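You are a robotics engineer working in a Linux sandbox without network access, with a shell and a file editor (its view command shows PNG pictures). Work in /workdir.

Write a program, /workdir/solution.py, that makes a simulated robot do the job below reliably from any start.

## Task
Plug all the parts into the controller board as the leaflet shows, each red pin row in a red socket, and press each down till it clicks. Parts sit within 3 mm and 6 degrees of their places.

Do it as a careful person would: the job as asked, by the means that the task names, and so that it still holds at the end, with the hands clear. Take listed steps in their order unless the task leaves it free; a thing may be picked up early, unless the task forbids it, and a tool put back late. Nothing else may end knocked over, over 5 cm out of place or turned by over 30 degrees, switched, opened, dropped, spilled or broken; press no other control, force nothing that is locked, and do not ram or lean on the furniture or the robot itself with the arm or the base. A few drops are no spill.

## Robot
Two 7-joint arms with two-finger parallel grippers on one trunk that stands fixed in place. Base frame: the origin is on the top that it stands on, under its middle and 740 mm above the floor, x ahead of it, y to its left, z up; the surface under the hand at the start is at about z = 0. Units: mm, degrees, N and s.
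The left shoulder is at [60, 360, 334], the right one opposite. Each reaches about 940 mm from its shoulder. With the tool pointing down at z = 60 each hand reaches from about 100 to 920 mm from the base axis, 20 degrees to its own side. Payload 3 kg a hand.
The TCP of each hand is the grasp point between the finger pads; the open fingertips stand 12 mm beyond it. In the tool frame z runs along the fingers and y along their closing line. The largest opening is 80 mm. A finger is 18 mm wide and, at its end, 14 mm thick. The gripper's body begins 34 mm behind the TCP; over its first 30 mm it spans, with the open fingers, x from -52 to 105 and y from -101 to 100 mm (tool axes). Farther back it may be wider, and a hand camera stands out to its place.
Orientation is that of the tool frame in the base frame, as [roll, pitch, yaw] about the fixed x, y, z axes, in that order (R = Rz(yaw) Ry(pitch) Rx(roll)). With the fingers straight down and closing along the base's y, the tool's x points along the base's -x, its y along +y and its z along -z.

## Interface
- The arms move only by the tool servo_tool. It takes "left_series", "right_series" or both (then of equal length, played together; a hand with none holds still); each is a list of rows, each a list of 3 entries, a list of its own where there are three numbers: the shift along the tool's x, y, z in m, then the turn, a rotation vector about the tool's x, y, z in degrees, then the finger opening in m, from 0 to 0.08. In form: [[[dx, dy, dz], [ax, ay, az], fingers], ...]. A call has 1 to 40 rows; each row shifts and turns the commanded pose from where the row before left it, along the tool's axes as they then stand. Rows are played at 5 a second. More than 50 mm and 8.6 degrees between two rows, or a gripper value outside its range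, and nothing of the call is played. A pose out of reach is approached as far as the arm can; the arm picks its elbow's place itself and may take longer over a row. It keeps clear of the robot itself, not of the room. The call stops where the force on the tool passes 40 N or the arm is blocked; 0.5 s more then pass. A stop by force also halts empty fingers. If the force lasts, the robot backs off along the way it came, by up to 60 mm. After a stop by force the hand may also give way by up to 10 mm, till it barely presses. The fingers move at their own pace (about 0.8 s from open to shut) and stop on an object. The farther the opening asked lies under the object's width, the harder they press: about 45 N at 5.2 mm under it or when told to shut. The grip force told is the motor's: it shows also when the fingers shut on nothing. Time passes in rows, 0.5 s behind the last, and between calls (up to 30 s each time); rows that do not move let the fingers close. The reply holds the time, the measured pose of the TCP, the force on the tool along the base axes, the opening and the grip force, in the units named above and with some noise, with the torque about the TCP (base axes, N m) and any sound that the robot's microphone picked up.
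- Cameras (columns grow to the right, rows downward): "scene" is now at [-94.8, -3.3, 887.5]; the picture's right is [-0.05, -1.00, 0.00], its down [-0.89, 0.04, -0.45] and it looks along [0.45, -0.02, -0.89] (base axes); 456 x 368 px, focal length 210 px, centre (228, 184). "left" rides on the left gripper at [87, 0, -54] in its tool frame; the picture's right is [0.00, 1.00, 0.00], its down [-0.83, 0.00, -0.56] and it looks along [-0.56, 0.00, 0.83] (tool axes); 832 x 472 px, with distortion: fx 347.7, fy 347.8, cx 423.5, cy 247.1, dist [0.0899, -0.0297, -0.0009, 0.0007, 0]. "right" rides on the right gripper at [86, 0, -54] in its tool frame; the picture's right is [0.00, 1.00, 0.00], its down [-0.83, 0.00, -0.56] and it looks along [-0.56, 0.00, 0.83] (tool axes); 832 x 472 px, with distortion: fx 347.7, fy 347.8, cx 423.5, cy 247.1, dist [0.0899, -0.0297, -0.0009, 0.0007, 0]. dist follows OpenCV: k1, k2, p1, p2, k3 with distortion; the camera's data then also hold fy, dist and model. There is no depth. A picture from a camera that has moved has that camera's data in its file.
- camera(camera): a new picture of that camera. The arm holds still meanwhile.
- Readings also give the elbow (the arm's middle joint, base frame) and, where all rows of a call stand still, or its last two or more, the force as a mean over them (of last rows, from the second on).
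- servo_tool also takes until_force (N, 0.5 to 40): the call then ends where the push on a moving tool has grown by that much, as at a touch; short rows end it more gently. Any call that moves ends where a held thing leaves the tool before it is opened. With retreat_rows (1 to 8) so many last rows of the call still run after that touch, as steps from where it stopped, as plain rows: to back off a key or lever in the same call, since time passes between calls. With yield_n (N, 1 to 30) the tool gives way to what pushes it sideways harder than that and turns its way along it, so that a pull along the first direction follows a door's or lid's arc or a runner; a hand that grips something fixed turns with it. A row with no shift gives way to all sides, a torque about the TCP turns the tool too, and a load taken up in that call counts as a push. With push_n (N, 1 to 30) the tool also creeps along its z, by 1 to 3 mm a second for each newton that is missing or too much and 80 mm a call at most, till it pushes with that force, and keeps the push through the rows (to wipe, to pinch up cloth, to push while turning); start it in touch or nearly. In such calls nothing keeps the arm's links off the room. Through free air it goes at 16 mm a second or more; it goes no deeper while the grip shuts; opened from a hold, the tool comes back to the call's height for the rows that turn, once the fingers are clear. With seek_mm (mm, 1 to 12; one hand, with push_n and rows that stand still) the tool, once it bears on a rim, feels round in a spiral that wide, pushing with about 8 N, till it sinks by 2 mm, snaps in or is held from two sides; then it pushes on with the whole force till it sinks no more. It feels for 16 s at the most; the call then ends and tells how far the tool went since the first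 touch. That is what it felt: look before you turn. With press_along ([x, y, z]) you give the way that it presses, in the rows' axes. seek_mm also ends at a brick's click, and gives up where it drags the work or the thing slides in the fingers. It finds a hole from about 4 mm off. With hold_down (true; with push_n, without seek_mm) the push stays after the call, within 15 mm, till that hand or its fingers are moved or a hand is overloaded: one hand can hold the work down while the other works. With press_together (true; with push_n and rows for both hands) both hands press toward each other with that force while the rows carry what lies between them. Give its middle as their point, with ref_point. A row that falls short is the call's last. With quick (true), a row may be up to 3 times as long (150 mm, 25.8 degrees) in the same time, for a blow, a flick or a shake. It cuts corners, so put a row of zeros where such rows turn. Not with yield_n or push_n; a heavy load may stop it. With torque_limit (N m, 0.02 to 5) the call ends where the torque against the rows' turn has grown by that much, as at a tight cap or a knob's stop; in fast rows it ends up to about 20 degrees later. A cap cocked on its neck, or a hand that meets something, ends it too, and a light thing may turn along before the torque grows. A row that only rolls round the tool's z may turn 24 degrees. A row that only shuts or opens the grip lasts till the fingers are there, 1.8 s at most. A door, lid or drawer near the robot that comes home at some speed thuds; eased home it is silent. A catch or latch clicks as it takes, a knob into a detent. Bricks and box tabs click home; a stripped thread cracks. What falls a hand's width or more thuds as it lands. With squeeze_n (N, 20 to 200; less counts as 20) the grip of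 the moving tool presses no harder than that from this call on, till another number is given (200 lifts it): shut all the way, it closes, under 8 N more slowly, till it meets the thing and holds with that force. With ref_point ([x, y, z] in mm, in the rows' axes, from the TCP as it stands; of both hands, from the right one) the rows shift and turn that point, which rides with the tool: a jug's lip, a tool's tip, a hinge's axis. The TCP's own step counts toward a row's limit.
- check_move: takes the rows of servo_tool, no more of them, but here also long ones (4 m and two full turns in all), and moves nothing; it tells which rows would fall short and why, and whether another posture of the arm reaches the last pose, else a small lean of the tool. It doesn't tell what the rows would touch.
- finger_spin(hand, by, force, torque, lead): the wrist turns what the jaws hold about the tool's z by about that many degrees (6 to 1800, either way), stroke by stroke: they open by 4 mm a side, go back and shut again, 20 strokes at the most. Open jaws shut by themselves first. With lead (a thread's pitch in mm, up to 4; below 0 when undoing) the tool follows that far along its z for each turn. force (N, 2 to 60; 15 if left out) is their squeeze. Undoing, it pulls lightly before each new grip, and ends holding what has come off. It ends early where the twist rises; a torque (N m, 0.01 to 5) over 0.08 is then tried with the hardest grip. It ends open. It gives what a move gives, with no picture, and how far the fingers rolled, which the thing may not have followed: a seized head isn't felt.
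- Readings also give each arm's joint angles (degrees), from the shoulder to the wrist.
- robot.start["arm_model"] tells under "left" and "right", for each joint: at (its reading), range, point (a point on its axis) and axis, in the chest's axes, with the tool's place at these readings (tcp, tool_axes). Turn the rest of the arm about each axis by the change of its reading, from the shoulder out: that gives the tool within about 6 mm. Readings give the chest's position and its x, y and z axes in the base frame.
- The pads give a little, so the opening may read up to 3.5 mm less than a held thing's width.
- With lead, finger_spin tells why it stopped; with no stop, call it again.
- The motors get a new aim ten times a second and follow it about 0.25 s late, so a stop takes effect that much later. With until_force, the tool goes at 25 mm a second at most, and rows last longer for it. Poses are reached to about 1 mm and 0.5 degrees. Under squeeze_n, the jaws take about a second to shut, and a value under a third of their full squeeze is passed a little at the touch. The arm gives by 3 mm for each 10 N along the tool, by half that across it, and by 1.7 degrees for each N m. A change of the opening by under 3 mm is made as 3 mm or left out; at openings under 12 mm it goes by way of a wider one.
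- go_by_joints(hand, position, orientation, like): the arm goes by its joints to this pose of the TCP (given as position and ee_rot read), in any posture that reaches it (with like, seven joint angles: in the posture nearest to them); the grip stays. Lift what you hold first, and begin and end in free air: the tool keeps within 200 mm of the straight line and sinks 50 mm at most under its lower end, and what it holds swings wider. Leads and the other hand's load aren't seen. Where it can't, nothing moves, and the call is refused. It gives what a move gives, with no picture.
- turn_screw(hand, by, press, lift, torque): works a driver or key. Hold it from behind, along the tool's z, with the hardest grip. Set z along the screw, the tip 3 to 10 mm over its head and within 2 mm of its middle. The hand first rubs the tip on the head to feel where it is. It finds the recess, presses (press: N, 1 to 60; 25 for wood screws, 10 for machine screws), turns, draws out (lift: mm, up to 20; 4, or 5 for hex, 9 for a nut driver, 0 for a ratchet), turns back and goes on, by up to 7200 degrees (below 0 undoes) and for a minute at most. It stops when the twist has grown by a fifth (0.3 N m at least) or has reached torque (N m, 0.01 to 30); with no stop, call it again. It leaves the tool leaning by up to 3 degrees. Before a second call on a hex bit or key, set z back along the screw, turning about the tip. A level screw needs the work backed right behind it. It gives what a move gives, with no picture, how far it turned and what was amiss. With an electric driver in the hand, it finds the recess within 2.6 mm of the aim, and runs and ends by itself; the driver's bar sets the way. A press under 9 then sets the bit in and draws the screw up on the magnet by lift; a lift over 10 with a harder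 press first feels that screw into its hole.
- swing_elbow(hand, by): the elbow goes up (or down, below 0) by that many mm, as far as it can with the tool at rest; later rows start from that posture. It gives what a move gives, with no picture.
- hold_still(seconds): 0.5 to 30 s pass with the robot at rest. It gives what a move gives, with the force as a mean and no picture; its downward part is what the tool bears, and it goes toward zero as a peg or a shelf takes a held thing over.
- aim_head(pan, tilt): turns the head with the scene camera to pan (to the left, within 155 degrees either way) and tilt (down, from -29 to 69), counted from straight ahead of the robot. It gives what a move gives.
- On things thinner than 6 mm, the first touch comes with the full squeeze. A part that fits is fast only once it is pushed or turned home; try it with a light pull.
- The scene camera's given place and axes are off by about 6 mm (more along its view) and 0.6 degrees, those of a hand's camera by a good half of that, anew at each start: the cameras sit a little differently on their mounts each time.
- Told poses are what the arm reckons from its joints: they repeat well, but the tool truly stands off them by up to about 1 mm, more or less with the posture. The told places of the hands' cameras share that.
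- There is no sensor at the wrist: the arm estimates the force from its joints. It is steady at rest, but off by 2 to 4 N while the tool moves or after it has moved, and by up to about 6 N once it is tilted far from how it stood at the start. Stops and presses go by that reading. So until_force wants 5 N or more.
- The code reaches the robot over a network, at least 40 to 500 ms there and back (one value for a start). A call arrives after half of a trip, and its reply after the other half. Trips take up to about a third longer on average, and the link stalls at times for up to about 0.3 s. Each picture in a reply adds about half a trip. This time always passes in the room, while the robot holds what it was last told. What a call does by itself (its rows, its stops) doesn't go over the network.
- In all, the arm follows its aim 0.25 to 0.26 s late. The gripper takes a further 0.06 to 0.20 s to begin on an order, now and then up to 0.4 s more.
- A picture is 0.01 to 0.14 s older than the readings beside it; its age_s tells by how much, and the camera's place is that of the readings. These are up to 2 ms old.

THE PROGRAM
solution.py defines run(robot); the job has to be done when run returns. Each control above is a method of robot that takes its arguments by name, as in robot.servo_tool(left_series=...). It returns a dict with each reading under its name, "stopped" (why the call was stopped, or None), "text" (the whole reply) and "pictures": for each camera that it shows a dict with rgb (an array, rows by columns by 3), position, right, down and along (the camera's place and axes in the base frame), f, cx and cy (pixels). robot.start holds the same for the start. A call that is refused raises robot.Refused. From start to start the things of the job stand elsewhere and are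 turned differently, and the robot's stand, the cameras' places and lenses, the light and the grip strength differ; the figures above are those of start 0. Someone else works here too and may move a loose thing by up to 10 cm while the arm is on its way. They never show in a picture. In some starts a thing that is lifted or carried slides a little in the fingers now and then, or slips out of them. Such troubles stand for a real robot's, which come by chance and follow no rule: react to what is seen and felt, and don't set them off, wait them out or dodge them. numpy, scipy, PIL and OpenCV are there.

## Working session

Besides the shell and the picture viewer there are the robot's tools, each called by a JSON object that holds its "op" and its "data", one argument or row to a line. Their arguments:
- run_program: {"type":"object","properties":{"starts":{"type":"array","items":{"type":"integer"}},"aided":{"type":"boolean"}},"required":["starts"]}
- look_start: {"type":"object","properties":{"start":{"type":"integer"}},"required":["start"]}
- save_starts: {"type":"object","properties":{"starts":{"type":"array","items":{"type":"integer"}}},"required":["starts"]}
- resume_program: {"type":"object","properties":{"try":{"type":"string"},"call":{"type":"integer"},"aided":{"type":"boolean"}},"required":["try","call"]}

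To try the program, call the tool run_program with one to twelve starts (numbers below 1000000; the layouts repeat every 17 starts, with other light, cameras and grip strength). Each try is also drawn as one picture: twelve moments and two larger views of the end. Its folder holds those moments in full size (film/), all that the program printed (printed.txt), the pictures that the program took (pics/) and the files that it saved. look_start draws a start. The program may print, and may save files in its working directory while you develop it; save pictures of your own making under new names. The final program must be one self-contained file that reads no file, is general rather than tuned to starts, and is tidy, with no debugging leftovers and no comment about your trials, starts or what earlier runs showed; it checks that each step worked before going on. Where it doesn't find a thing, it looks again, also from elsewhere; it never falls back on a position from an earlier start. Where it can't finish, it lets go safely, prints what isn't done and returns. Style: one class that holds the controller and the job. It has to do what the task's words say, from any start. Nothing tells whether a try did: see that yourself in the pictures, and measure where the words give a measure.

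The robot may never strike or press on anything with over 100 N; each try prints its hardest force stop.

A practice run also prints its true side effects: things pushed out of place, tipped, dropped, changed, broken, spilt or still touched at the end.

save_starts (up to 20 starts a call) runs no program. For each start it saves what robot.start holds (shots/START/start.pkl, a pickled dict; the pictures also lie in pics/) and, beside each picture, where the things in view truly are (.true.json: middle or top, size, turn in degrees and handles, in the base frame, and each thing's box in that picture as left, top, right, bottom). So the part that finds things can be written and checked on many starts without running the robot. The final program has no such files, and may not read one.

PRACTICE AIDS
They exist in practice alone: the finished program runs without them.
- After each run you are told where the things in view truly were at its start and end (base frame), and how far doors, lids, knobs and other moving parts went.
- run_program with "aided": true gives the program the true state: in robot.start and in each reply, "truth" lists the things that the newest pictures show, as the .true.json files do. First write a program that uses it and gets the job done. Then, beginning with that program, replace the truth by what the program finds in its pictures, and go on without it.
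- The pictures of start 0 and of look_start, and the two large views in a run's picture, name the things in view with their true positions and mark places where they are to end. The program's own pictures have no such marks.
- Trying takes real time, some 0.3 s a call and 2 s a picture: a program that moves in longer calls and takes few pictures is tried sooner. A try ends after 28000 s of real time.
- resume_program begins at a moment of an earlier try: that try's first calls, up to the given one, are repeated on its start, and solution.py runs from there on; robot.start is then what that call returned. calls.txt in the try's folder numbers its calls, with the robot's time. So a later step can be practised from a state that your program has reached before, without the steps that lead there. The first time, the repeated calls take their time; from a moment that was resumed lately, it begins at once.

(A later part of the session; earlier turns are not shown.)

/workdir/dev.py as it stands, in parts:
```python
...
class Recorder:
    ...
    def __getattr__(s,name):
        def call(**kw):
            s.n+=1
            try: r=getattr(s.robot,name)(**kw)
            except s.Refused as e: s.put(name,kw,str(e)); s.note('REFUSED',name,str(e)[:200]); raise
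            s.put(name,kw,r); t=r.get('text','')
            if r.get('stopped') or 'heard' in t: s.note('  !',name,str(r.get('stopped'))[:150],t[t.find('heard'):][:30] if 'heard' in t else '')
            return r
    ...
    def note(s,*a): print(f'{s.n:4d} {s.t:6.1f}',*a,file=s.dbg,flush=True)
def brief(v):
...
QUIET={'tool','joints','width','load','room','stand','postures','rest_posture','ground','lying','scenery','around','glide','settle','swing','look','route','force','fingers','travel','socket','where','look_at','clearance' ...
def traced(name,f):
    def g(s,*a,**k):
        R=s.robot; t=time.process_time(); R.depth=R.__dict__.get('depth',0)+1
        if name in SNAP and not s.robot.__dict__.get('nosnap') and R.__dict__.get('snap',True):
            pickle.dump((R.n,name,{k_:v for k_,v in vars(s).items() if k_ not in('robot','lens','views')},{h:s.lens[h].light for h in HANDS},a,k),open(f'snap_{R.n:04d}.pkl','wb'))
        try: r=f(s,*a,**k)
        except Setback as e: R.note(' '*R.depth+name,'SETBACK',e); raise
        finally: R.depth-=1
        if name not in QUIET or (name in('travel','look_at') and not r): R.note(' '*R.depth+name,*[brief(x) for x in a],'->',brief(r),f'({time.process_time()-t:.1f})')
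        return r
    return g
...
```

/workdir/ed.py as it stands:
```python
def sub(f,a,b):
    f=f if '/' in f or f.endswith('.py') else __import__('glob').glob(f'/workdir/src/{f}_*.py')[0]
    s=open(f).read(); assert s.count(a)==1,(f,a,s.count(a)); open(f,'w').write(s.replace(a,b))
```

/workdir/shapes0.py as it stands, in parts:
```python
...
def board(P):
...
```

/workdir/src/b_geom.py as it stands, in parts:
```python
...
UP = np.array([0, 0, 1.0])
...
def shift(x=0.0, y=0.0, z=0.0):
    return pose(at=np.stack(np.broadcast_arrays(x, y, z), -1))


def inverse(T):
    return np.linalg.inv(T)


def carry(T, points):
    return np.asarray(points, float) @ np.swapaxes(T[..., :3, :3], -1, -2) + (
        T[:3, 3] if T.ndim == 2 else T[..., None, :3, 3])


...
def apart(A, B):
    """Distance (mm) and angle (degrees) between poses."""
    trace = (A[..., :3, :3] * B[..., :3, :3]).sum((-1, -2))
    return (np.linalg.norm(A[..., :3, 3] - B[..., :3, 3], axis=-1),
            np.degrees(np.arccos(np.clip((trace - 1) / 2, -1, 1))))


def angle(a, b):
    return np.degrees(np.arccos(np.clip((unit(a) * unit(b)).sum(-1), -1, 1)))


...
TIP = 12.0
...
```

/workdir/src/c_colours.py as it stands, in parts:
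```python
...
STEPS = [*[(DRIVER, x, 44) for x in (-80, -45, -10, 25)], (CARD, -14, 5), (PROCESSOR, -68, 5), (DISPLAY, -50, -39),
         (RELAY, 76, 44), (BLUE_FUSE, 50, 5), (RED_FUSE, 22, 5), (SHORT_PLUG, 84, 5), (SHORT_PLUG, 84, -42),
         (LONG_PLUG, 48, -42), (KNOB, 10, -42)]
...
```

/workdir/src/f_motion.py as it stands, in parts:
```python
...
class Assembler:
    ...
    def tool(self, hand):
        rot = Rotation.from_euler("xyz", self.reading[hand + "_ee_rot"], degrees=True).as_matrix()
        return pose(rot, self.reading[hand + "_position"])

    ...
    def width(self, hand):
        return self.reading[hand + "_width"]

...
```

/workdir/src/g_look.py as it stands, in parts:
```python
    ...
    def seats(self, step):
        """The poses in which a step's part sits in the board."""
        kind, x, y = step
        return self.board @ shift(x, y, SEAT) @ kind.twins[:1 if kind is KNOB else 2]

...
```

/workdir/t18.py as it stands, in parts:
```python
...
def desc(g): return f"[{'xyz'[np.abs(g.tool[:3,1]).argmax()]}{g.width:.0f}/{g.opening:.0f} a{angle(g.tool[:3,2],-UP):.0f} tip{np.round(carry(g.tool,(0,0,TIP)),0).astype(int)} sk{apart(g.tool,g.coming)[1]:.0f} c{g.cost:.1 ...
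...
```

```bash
    # ----- plugging in -----

    def sight_socket(self, view, step):
        """Correct the board's pose by what a picture shows round a step's socket."""
        seat = self.seats(step)[0]
        patches = cuts([view], corners(box(seat[:3, 3] - 6 * UP, (110, 100, 12), seat[:3, :3])), 0,
                       self.around(board=False))
        need(patches, "its socket is out of sight")
        starts = [self.board, climb(BOARD, patches, np.array([self.board] * 3), (2, 2, 0), (0, 0, 0.5), (1, 0.7, 0.5))[0]]
        boards = [align(BOARD, patches, T, (2, 2, 0.8), (0.3, 0.3, 1), smears=(2, 1, 0.5, 0, 0), expected=self.board)
                  for T in starts[:1 + (apart(*starts)[0] > 1.2)]]
        board = max(boards, key=lambda T: edge_match(BOARD, patches, T)[0])
        need(judge(BOARD, patches, board).mean > 0.8, "the board is not where it was")
        self.move_board(board)

    def line_up(self, hand, step, twin):
        """Look at a held part and its socket; returns the pose of the tool that would seat it."""
        view = self.steady_look(hand)
        self.examine(hand, [view])
        self.sight_socket(view, step)
        return self.seats(step)[twin] @ self.held[hand].hold.tool

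    def press(self, hand, force, **options):
        """Push straight down; tells whether something clicked."""
        clicks = self.clicks
        self.glide(hand, rest=8, push_n=force, press_along=(-self.tool(hand)[2, :3]).tolist(), **options)
        return self.clicks > clicks

    def plug_in(self, hand, step):
        """Press a held part into its socket and let go; tells whether the grip allowed that."""
        part = self.held[hand]
        q, cost, strain = self.seat_stances(hand, step, some_of(part.hold, None), part)
        twin, entry = cost.argmin(), part.kind.pins or SHAFT - SEAT
        if strain[twin, 0] > 7.5 or np.isinf(cost[twin, 0]):
            return False
        need(self.travel(hand, q[twin, 0]), "the arm finds no way to its socket")
        clicks, goal = self.clicks, self.line_up(hand, step, twin)
        for attempt in range(3):
            for height in (entry + 4, entry + 2):
                strain = self.seat_cost(part, self.seats(step)[twin, None])(some_of(part.hold, None))[0]
                if strain > 11 or apart(self.tool(hand), goal)[1] > 25:
                    self.glide(hand, shift(z=30) @ self.aim[hand])
                    return False
                if not self.steer(hand, shift(z=height) @ goal, pace=5, until_force=9):
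                    self.glide(hand, shift(z=30) @ self.aim[hand])
                    raise Setback("something is in the way over its socket")
                self.settle(hand, shift(z=height) @ goal)
                goal = self.line_up(hand, step, twin) if height > entry + 3 else goal
            self.steer(hand, shift(z=-1) @ goal, pace=1.5, until_force=6)
            on_top = self.tool(hand)[2, 3] > goal[2, 3] + entry - 2
            if self.clicks == clicks:
                self.press(hand, 20, **dict(seek_mm=1.5 + 0.5 * attempt) if on_top else {})
            if self.clicks == clicks and self.tool(hand)[2, 3] < goal[2, 3] + entry - 2:
                self.press(hand, 30)
            if self.clicks == clicks:
                goal = self.line_up(hand, step, twin)
            off = (inverse(self.seats(step)[twin]) @ self.tool(hand) @ part.grip)[:3, 3]
            if self.clicks > clicks or (np.hypot(*off[:2]) < 1.6 and off[2] < entry - 2.5):
                self.let_go(hand)
                part.step, part.clicked = step, self.clicks > clicks
                part.pose = self.seats(step)[twin]
                self.secure(part, [self.steady_look(hand)])
                return True
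            self.pull_free(hand, max(entry + 4 - off[2], 4))
            goal = self.line_up(hand, step, twin)
        self.glide(hand, shift(z=40) @ self.aim[hand])
        raise Setback("its pins do not find the holes")

    def sits(self, part, views):
        """Whether the pictures show a part in its socket, the right way round and all the way down."""
        seat = alike(part.kind, self.seats(part.step)[0], part.pose)
        part.lead = min(part.lead, 30)
        found = self.measure(part, views, seat, ((0.7, 0.7, 1.5), 1.5), (3, 8))
        off, turned = (inverse(seat) @ found.pose)[:3, 3], apart(seat, found.pose)[1]
        if not convincing(found, 6) or np.hypot(*off[:2]) > 2.2 or off[2] > 4.5 or turned > 14:
            return None
        return off[2] < 1.3 and turned < 4

    def press_home(self, part):
        """Press on a part's top with shut fingers."""
        top = part.pose @ shift(z=corners(part.kind.hull)[..., 2].max())
        tools = top @ pose(turn("z", np.arange(0, 360, 30)) @ DOWN, TIP * UP)
        tight = crowding(box_gaps(placed(tools, hand_boxes(0)), self.obstacles(top[:3, 3], part)).min(1) - 3)
        tight += np.abs(tools[:, :3, 1] @ top[:3, int(part.kind.shape.size[0] > part.kind.shape.size[1])])
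        offers = []
        for hand in HANDS:
            q, cost = self.stances(hand, shift(z=40) @ tools, tools, hand_boxes(0))
            k = (0.2 * cost + tight).argmin()
            offers.append((0.2 * cost[k] + tight[k], hand, q[k], tools[k]))
        cost, hand, q, tool = min(offers, key=lambda offer: offer[0])
        self.fingers(hand, 0)
        need(np.isfinite(cost) and self.travel(hand, q), "the arm finds no way to press it")
        if self.glide(hand, shift(z=8) @ tool, pace=5, until_force=9):
            clicks = self.clicks
            self.glide(hand, shift(z=-3) @ tool, pace=1.5, until_force=6)
            part.clicked |= self.clicks > clicks or self.press(hand, 20) or self.press(hand, 30)
        self.glide(hand, shift(z=40) @ tool)
        self.fingers(hand, 40)

    def secure(self, part, views):
        """Make sure that a part has clicked and sits right; otherwise it counts as loose again."""
        for attempt in range(3):
            sits = self.sits(part, views)
            if sits and part.clicked:
                return
            if attempt == 2 or (sits is None and attempt):
                break
            if sits is not None:
                self.press_home(part)
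            views = self.close_views(part.pose[:3, 3])
        part.step = None
        raise Setback("it does not click home")

    # ----- the job -----

    def make_room(self, part):
        """Move the nearest loose part away from one that the fingers cannot get at."""
        others = [other for other in self.loose() if other is not part and apart(other.pose, part.pose)[0] < 90]
        for other in sorted(others, key=lambda other: apart(other.pose, part.pose)[0]):
            hand = self.inspect(other) and self.pick_up(other, None)
            if hand:
                return self.put_down(hand)

    def fit(self, step):
        """One attempt at a step of the leaflet."""
        part = self.locate(step[0])
        hand = self.pick_up(part, step)
        if hand is None:
            self.make_room(part)
        need(hand, "the fingers have no room round it")
        need(part.hold.rough < 1.5, "it has to be laid down where the fingers have more room")
        self.examine(hand, [self.steady_look(hand)], fresh=True)
        for _ in range(5):
            if self.plug_in(hand, step):
                return
            hand = self.hand_over(hand, step)
        raise Setback("no grip on it suits its socket")

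    def review(self):
        """Look the full board over once more, from two sides."""
        views = [view for x in (-55, 55) for view in self.close_views(carry(self.board, (x, 0, SEAT)))]
        for part in [part for part in self.parts if part.step]:
            spot = part.pose[:3, 3]
            self.secure(part, sorted(views, key=lambda view: angle(view.pose[:3, 2], spot - view.pose[:3, 3]))[:3])

    def open_steps(self):
        return [step for step in STEPS if all(part.step != step for part in self.parts)]

    def assemble(self):
        """Work through the leaflet, trying each step again after a setback."""
        for jitter in (0, 25, 25):
            views = self.get_bearings(jitter)
            if views:
                break
        else:
            return "the board is nowhere to be seen"
        self.take_stock(views, first=True)
        setbacks = dict.fromkeys([*STEPS, None], 0)
        while True:
            step = next(iter(self.open_steps()), None)
            try:
                if step is None:
                    return self.review()
                self.fit(step)
            except Setback as setback:
                self.empty_hands()
                setbacks[step] += 1
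                if setbacks[step] == 8:
                    return str(setback)
                if setbacks[step] % 4 == 0:
                    self.parts = [part for part in self.parts if part.step]
                    self.take_stock(self.get_bearings(jitter=25))

    def finish(self, trouble):
        """Draw the arms back and tell what is not done."""
        for hand in HANDS * 2:
            self.travel(hand, self.rest_posture(hand), other_stays=True)
        for hand in HANDS:
            self.fingers(hand, 80)
        if trouble:
            print("Not plugged in:", ", ".join(step[0].name for step in self.open_steps()), "-", trouble)
        else:
            print("All parts are plugged in.")
E
cat > src/z_run.py <<'E'
def run(robot):
    assembler = Assembler(robot)
    assembler.finish(assembler.assemble())
E
cat > /tmp/p.py <<'E'
from ed import sub
sub('e','''def hindrance(''','''def bundled(grips):
    return Record(**{name: np.array([vars(grip)[name] for grip in grips]) for name in vars(grips[0])})


def hindrance(''')
sub('g','''    def look_at(self''','''    def steady_look(self, hand):
        self.glide(hand, rest=1)
        return self.look(hand)

    def look_at(self''')
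sub('h','grip=None, hold=None, step=None, tries=0','grip=None, hold=None, step=None, clicked=False, tries=0')
sub('mock.py','SHAFT-8 if k is KNOB else SEAT','SEAT')
sub('build.py',"src+=open(p).read().rstrip('\\n')+'\\n\\n\\n'","t=open(p).read().rstrip('\\n'); src=(src[:-1] if t.startswith('    ') else src)+t+'\\n\\n\\n'")
sub('dev.py',"'seated','spoiled','push'}","'seats','loose','move_board','steer','steady_look','stances','obstacles','seat_cost','seat_stances','missing','top_view','patches_at','open_steps','back_off','close_views','survey','sight_pads','note_clutter','find_leaflet','sight_board','meeting'}")
sub('dev.py',"""        try: r=f(s,*a,**k)
""","""        try: r=f(s,*a,**k)
        except Setback as e: R.note(' '*R.depth+name,'SETBACK',e); raise
""")
sub('dev.py',"for k,x in d.items())+'}'","for k,x in d.items() if k not in('patches','boxes','coming','touch','level'))+'}'")
sub('dev.py',"if name in SNAP and","if name in SNAP and not s.robot.__dict__.get('nosnap') and")
E
PYTHONPATH=. python3 /tmp/p.py
cat > e6.py <<'E'
def run(robot):
    R=Recorder(robot); s=Assembler(R)
    try: s.finish(s.assemble())
    except Exception: traceback.print_exc(file=R.dbg); R.dbg.flush(); print(traceback.format_exc()[-600:])
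    print(round(s.reading['time']),s.clicks,round(time.process_time()))
E
cat > m2.py <<'E'
# full job in the mock, on the stock poses of a cached layout
import sys,os,time
from rp import *
exec(source()); exec(open('dev.py').read()); exec(open('e6.py').read()); exec(open('mock.py').read())
S=int(sys.argv[1]); s,V,truth=cached(S); P=pickle.load(open(f'cache/{S}_parts.pkl','rb')); KN={k.name:k for k in KINDS}
D=pickle.load(open(f'cache/{S}.pkl','rb')); st=Replay(D['run']).start; s.board=s.mat=upright(shift(z=-s.mat[2,3])@s.mat)
m=Mock(st,s.mat,s.leaflet,[(KN[n],grounded(KN[n],T,s.ground())) for n,T in P['parts']],seed=S)
os.makedirs(f'mock/{S}',exist_ok=True); os.chdir(f'mock/{S}'); os.system('rm -f snap_*'); run(m); print(S,m.log)
E
export OMP_NUM_THREADS=1 OPENBLAS_NUM_THREADS=1; (timeout 500 python3 m2.py 18 > mock/18.log 2>&1 &) ; timeout 240 python3 m2.py 20 2>&1 | tail; cut -c1-230 mock/20/dbg.txt | tail -60
```

```text
 363  539.8    measure blue fuse [view] <[355.2, -282.2, 79.3] z[0.0, -0.0, 1.0] y-90> [[1.20 0.40 1] [1.50 4 2] arr(3, 3)] [[3 0.50 3] [2 12 3] arr(3, 3)] -> {pose=<[355.2, -282.3, 79.2] z[-0.01, -0.0, 1.0] y-90> score=210.54 mea
 363  539.8   examine left [view] -> None (0.4)
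 366  543.0      measure blue fuse [view] <[339.5, -109.5, 77.0] z[0.0, 0.0, 1.0] y-90> [[0.70 0.40 0.50] [1 1.20 1] arr(3, 3)] [[3 0.50 3] [2 12 3] arr(3, 3)] -> {pose=<[339.5, -109.6, 77.0] z[0.0, 0.0, 1.0] y-90> score=215.09 me
 366  543.0     examine left [view] -> None (0.4)
 366  543.0     sight_socket view [blue fuse 50 5] -> None (0.7)
 366  543.0    line_up left [blue fuse 50 5] 0 -> <[339.4, -109.6, 49.7] z[-0.0, 0.0, -1.0] y0> (1.4)
 369  546.5      measure blue fuse [view] <[339.3, -109.7, 42.5] z[0.0, 0.0, 1.0] y-90> [[0.70 0.40 0.50] [1 1.20 1] arr(3, 3)] [[3 0.50 3] [2 12 3] arr(3, 3)] -> {pose=<[339.3, -109.6, 42.5] z[0.0, -0.0, 1.0] y-90> score=161.22 m
 369  546.5     examine left [view] -> None (0.5)
 369  546.5     sight_socket view [blue fuse 50 5] -> None (1.3)
 369  546.5    line_up left [blue fuse 50 5] 0 -> <[339.4, -109.6, 49.7] z[-0.0, -0.0, -1.0] y0> (2.0)
 371  549.1   ! servo_tool force: in socket 
 372  554.5   ! servo_tool None heard: snap
 372  554.5    press left 20 -> True (0.0)
 374  558.9    let_go left -> None (0.1)
 376  560.3      measure blue fuse [view] <[339.4, -109.6, 31.9] z[0.0, 0.0, 1.0] y-90> [[0.70 0.70 1.50] 1.50] [3 8] -> {pose=<[340.4, -109.6, 32.7] z[-0.12, 0.0, 0.99] y-89> score=93.47 mean=0.85 seen=1.00 spill=0.00 lead=0.00 e
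 376  560.3     sits blue fuse [view] -> False (0.3)
 381  571.1   ! servo_tool force: part 
 382  576.5      press right 20 -> False (0.0)
 383  581.9      press right 30 -> False (0.0)
 385  584.9     press_home blue fuse -> None (0.3)
 389  589.8      measure blue fuse [view view] <[339.4, -109.6, 31.9] z[0.0, 0.0, 1.0] y-90> [[0.70 0.70 1.50] 1.50] [3 8] -> {pose=<[339.3, -109.2, 32.8] z[-0.0, 0.0, 1.0] y-90> score=156.27 mean=0.95 seen=1.00 spill=0.00 lead=0.
 389  589.8     sits blue fuse [view view] -> True (0.4)
 389  589.8    secure blue fuse [view] -> None (1.5)
 389  589.8   plug_in left [blue fuse 50 5] -> True (5.4)
 389  589.8  fit [blue fuse 50 5] -> None (10.6)
 393  595.0    inspect red fuse -> True (1.6)
 393  595.0   locate red fuse -> red fuse (1.6)
 393  595.0    choose_grip red fuse [red fuse 22 5] -> [left {tool=<[0.0, -0.3, 18.0] z[0.0, -0.01, -1.0] y90> width=4.40 opening=15.00 rough=0.00 wobble=0.04 cost=0.60} [52.7, 39.7, 12.2, 99.4, -11.1, 42.3, -110.0]] (2.8)
 399  603.2    measure red fuse [view] <[353.8, -237.0, 19.4] z[-0.0, -0.0, 1.0] y-90> [[1.50 1.50 0.60] 1.50] -> {pose=<[354.1, -237.5, 19.3] z[-0.0, -0.01, 1.0] y-90> score=335.88 mean=2.99 seen=1.02 spill=0.00 lead=0.00 edges=3
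 402  608.4    reach left <[353.9, -237.6, 37.4] z[-0.01, 0.0, -1.0] y-0> None -> <[353.9, -237.6, 37.4] z[-0.01, 0.0, -1.0] y-0> (0.1)
 403  610.2    grasp left red fuse {tool=<[0.0, -0.3, 18.0] z[0.0, -0.01, -1.0] y90> width=4.40 opening=15.00 rough=0.00 wobble=0.04 cost=0.60} <[353.9, -237.6, 37.4] z[-0.01, 0.0, -1.0] y-0> -> None (0.0)
 404  612.4    pull_free left -> None (0.1)
 405  614.0   pick_up red fuse [red fuse 22 5] -> left (3.5)
 407  615.3    measure red fuse [view] <[354.1, -237.5, 79.3] z[-0.0, -0.0, 1.0] y-90> [[1.20 0.40 1] [1.50 4 2] arr(3, 3)] [[3 0.50 3] [2 12 3] arr(3, 3)] -> {pose=<[354.3, -237.5, 79.2] z[-0.01, -0.01, 1.0] y-91> score=156.00 me
 407  615.3   examine left [view] -> None (0.4)
 410  618.4      measure red fuse [view] <[339.2, -81.6, 77.0] z[0.0, -0.0, 1.0] y-90> [[0.70 0.40 0.50] [1 1.20 1] arr(3, 3)] [[3 0.50 3] [2 12 3] arr(3, 3)] -> {pose=<[339.3, -81.6, 76.9] z[0.0, 0.0, 1.0] y-90> score=215.03 mean
 410  618.4     examine left [view] -> None (0.5)
 410  618.4     sight_socket view [red fuse 22 5] -> None (0.6)
 410  618.4    line_up left [red fuse 22 5] 0 -> <[338.9, -81.6, 50.1] z[-0.02, -0.0, -1.0] y0> (1.3)
 413  622.0      measure red fuse [view] <[339.3, -81.6, 42.4] z[0.0, -0.0, 1.0] y-90> [[0.70 0.40 0.50] [1 1.20 1] arr(3, 3)] [[3 0.50 3] [2 12 3] arr(3, 3)] -> {pose=<[339.2, -81.6, 42.4] z[0.0, -0.0, 1.0] y-90> score=159.99 mea
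 413  622.0     examine left [view] -> None (0.4)
 413  622.0     sight_socket view [red fuse 22 5] -> None (1.2)
 413  622.0    line_up left [red fuse 22 5] 0 -> <[339.0, -81.6, 50.1] z[-0.01, -0.0, -1.0] y0> (1.9)
 415  624.6   ! servo_tool force: in socket 
 416  630.0   ! servo_tool None heard: snap
 416  630.0    press left 20 -> True (0.0)
 418  634.6    let_go left -> None (0.1)
 420  635.9      measure red fuse [view] <[339.3, -81.6, 31.9] z[0.0, -0.0, 1.0] y-90> [[0.70 0.70 1.50] 1.50] [3 8] -> {pose=<[340.2, -81.8, 32.7] z[-0.13, 0.02, 0.99] y-89> score=93.79 mean=0.85 seen=1.01 spill=0.00 lead=0.00 ed
 420  635.9     sits red fuse [view] -> False (0.3)
 425  646.7   ! servo_tool force: part 
 426  652.1      press right 20 -> False (0.0)
 427  657.5      press right 30 -> False (0.0)
 429  660.5     press_home red fuse -> None (0.3)
 433  665.8      measure red fuse [view view] <[339.3, -81.6, 31.9] z[0.0, -0.0, 1.0] y-90> [[0.70 0.70 1.50] 1.50] [3 8] -> {pose=<[339.1, -81.3, 32.7] z[-0.0, 0.0, 1.0] y-90> score=146.81 mean=0.88 seen=1.01 spill=0.00 lead=0.00
 433  665.8     sits red fuse [view view] -> True (0.3)
 433  665.8    secure red fuse [view] -> None (1.5)
 433  665.8   plug_in left [red fuse 22 5] -> True (5.3)
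 433  665.8  fit [red fuse 22 5] -> None (11.0)
 438  673.2    inspect short terminal plug -> True (1.8)
 438  673.2   locate short terminal plug -> short terminal plug (1.8)
```

```bash
cd /workdir
cat > /tmp/p.py <<'E'
from ed import sub
sub('dev.py',"""        if name not in QUIET or (name in('travel','look_at') and not r): R.note""","""        if name=='measure':
            d=inverse(a[2])@r.pose; R.note(' '*R.depth+'measure',len(a[1]),'d',np.round(a[2][:3,:3]@d[:3,3],1).tolist(),'%.1f deg e%.1f sh%.2f m%.1f sp%.1f seen%.2f lead%.0f'%(apart(d,np.eye(4))[1],r.edges,r.share,r.mean,r.spill,r.seen,r.lead))
        elif name=='sight_socket': R.note(' '*R.depth+'board',brief(s.board),'%.2f'%np.degrees(np.arctan2(s.board[1,0],s.board[0,0])))
        elif name in('choose_grip','choose_meeting') and r:
            g=r[1] if name=='choose_grip' else r[0]; R.note(' '*R.depth+name,brief(a[0]),r[0] if name=='choose_grip' else '',desc(g),f'({time.process_time()-t:.0f})')
        elif name=='inspect': R.note(' '*R.depth+name,brief(a[0]),brief(a[0].pose),'lead%.0f'%a[0].lead,r,f'({time.process_time()-t:.0f})')
        elif name=='grasp': R.note(' '*R.depth+name,a[0],'w',s.width(a[0]),s.reading[a[0]+'_grasp_force'],'F',s.reading[a[0]+'_force'],'short',np.round((inverse(s.tool(a[0]))@a[3])[:3,3],1).tolist())
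        elif name=='reach': R.note(' '*R.depth+name,brief(a[2]) if len(a)>2 else '','dz %.1f'%(r-a[1])[2,3] if r is not None else 'FAIL '+str(np.round((inverse(a[1])@s.tool(a[0]))[:3,3],1)))
        elif name=='press': R.note(' '*R.depth+name,a[1],k,r,'from',np.round(p0,1).tolist(),'to',np.round(off(s,a[0]),1).tolist())
        elif name not in QUIET|{'examine','line_up','let_go','pick_up','locate','secure','plug_in','pull_free'} or (name in('travel','look_at') and not r): R.note""")
sub('dev.py',"        try: r=f(s,*a,**k)\n","        if name=='press': p0=off(s,a[0])\n        try: r=f(s,*a,**k)\n")
sub('dev.py',"def traced(name,f):","""def desc(g): return f"[{'xyz'[np.abs(g.tool[:3,1]).argmax()]}{g.width:.0f}/{g.opening:.0f} a{angle(g.tool[:3,2],-UP):.0f} tip{np.round(carry(g.tool,(0,0,TIP)),0).astype(int).tolist()} sk{apart(g.tool,g.coming)[1]:.0f} c{g.cost:.1f}]"
def off(s,h):
    p=s.held[h]; T=s.tool(h)@(p.grip if p else shift(z=TIP)); d=[(inverse(s.seats(x)[0])@T)[:3,3] for x in STEPS]; return min(d,key=np.linalg.norm)
def traced(name,f):""")
sub('dev.py',"str(r.get('stopped'))[:150]","str(r.get('stopped')).split(': ',1)[-1][:60]")
E
PYTHONPATH=. python3 /tmp/p.py; sleep 120; cat mock/18.log; grep -c . mock/18/dbg.txt; grep "SETBACK\|fit \|hand_over\|travel\|look_at" mock/18/dbg.txt | cut -c1-150
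```

```text
Not plugged in: knob - the fingers do not get hold of it
1151 13 347
18 [('snap', 'stepper driver', np.float64(0.1), 0, 103), ('snap', 'stepper driver', np.float64(0.1), 0, 148), ('snap', 'stepper driver', np.float64(0.2), 0, 222), ('snap', 'stepper driver', np.float64(0.2), 0, 295), ('snap', 'card reader', np.float64(0.1), 0, 375), ('snap', 'processor', np.float64(0.1), 0, 426), ('snap', 'display', np.float64(0.0), 0, 474), ('snap', 'relay', np.float64(0.0), 0, 516), ('snap', 'blue fuse', np.float64(0.3), 0, 589), ('snap', 'red fuse', np.float64(0.1), 180, 695), ('snap', 'short terminal plug', np.float64(0.2), 180, 766), ('snap', 'short terminal plug', np.float64(0.1), 0, 841), ('snap', 'long terminal plug', np.float64(0.0), 0, 886)]
535
  61   82.6   hand_over left [stepper driver -80 44] -> right (4.8)
  77  109.0  fit [stepper driver -80 44] -> None (15.9)
 107  153.8  fit [stepper driver -45 44] -> None (8.1)
 140  202.7   hand_over left [stepper driver -10 44] -> right (6.2)
 155  228.3  fit [stepper driver -10 44] -> None (17.5)
 189  279.4   hand_over right [stepper driver 25 44] -> left (5.1)
 202  300.5  fit [stepper driver 25 44] -> None (17.2)
 236  352.2   hand_over left [card reader -14 5] -> right (4.7)
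 251  380.3  fit [card reader -14 5] -> None (15.7)
 284  432.0  fit [processor -68 5] -> None (11.0)
 316  479.7  fit [display -50 -39] -> None (16.1)
 345  521.7  fit [relay 76 44] -> None (11.6)
 378  570.2   hand_over left [blue fuse 50 5] -> right (5.6)
 393  595.4  fit [blue fuse 50 5] -> None (19.6)
 408  616.7   fit SETBACK it has to be laid down where the fingers have more room
 446  675.5   hand_over left [red fuse 22 5] -> right (6.2)
 461  700.7  fit [red fuse 22 5] -> None (18.9)
 494  746.6   hand_over left [short terminal plug 84 5] -> right (5.0)
 509  771.7  fit [short terminal plug 84 5] -> None (16.0)
 542  820.5   hand_over left [short terminal plug 84 -42] -> right (5.8)
 557  846.9  fit [short terminal plug 84 -42] -> None (18.5)
 587  891.5  fit [long terminal plug 48 -42] -> None (10.5)
 603  917.7     grasp SETBACK the fingers do not get hold of it
 603  917.7    pick_up SETBACK the fingers do not get hold of it
 603  917.7   fit SETBACK the fingers do not get hold of it
 619  944.7     grasp SETBACK the fingers do not get hold of it
 619  944.7    pick_up SETBACK the fingers do not get hold of it
 619  944.7   fit SETBACK the fingers do not get hold of it
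 635  970.9     grasp SETBACK the fingers do not get hold of it
 635  970.9    pick_up SETBACK the fingers do not get hold of it
 635  970.9   fit SETBACK the fingers do not get hold of it
 651  997.3     grasp SETBACK the fingers do not get hold of it
 651  997.3    pick_up SETBACK the fingers do not get hold of it
 651  997.3   fit SETBACK the fingers do not get hold of it
 694 1060.1     grasp SETBACK the fingers do not get hold of it
 694 1060.1    pick_up SETBACK the fingers do not get hold of it
 694 1060.1   fit SETBACK the fingers do not get hold of it
 710 1086.5     grasp SETBACK the fingers do not get hold of it
 710 1086.5    pick_up SETBACK the fingers do not get hold of it
 710 1086.5   fit SETBACK the fingers do not get hold of it
 727 1116.6     grasp SETBACK the fingers do not get hold of it
 727 1116.6    pick_up SETBACK the fingers do not get hold of it
 727 1116.6   fit SETBACK the fingers do not get hold of it
 744 1144.7     grasp SETBACK the fingers do not get hold of it
 744 1144.7    pick_up SETBACK the fingers do not get hold of it
 744 1144.7   fit SETBACK the fingers do not get hold of it
```

```bash
cd /workdir && ls && wc -l src/*.py dev.py e6.py mock.py m2.py
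```

```text
base.py
bp.pkl
bp2.pkl
build.py
cache
cal.pkl
col.pkl
col.py
col2.py
dev.py
e1.py
e2.py
e3.py
e4.py
e5.py
e6.py
ed.py
fb.log
fb.py
ff.py
fit.py
fp.pkl
fp.py
he.pkl
he.py
kin.py
m1.py
m2.py
mkcache.py
mock
mock.py
mont.py
old_c.py
old_d.py
pics
pp.pkl
rp.py
runs
seed.pkl
seed.py
sh.py
shapes0.py
shots
solution.py
src
start0
t1.py
t10.py
t11.pkl
t11.py
t12.py
t13.py
t14.py
t15.py
t16.py
t17.py
t18.log
t18.py
t19.py
t2.py
t20.py
t3.log
t3.pkl
t3.py
t4.py
t5.py
t6.log
t6.out
t6.py
t7.py
t8.py
t9.py
util.py
v1.py
    32 src/a_head.py
   250 src/b_geom.py
   194 src/c_colours.py
   415 src/d_vision.py
   149 src/e_grips.py
   225 src/f_motion.py
   178 src/g_look.py
   127 src/h_stock.py
   208 src/i_handle.py
   183 src/j_job.py
     3 src/z_run.py
    61 dev.py
     5 e6.py
   117 mock.py
     8 m2.py
  2155 total
```

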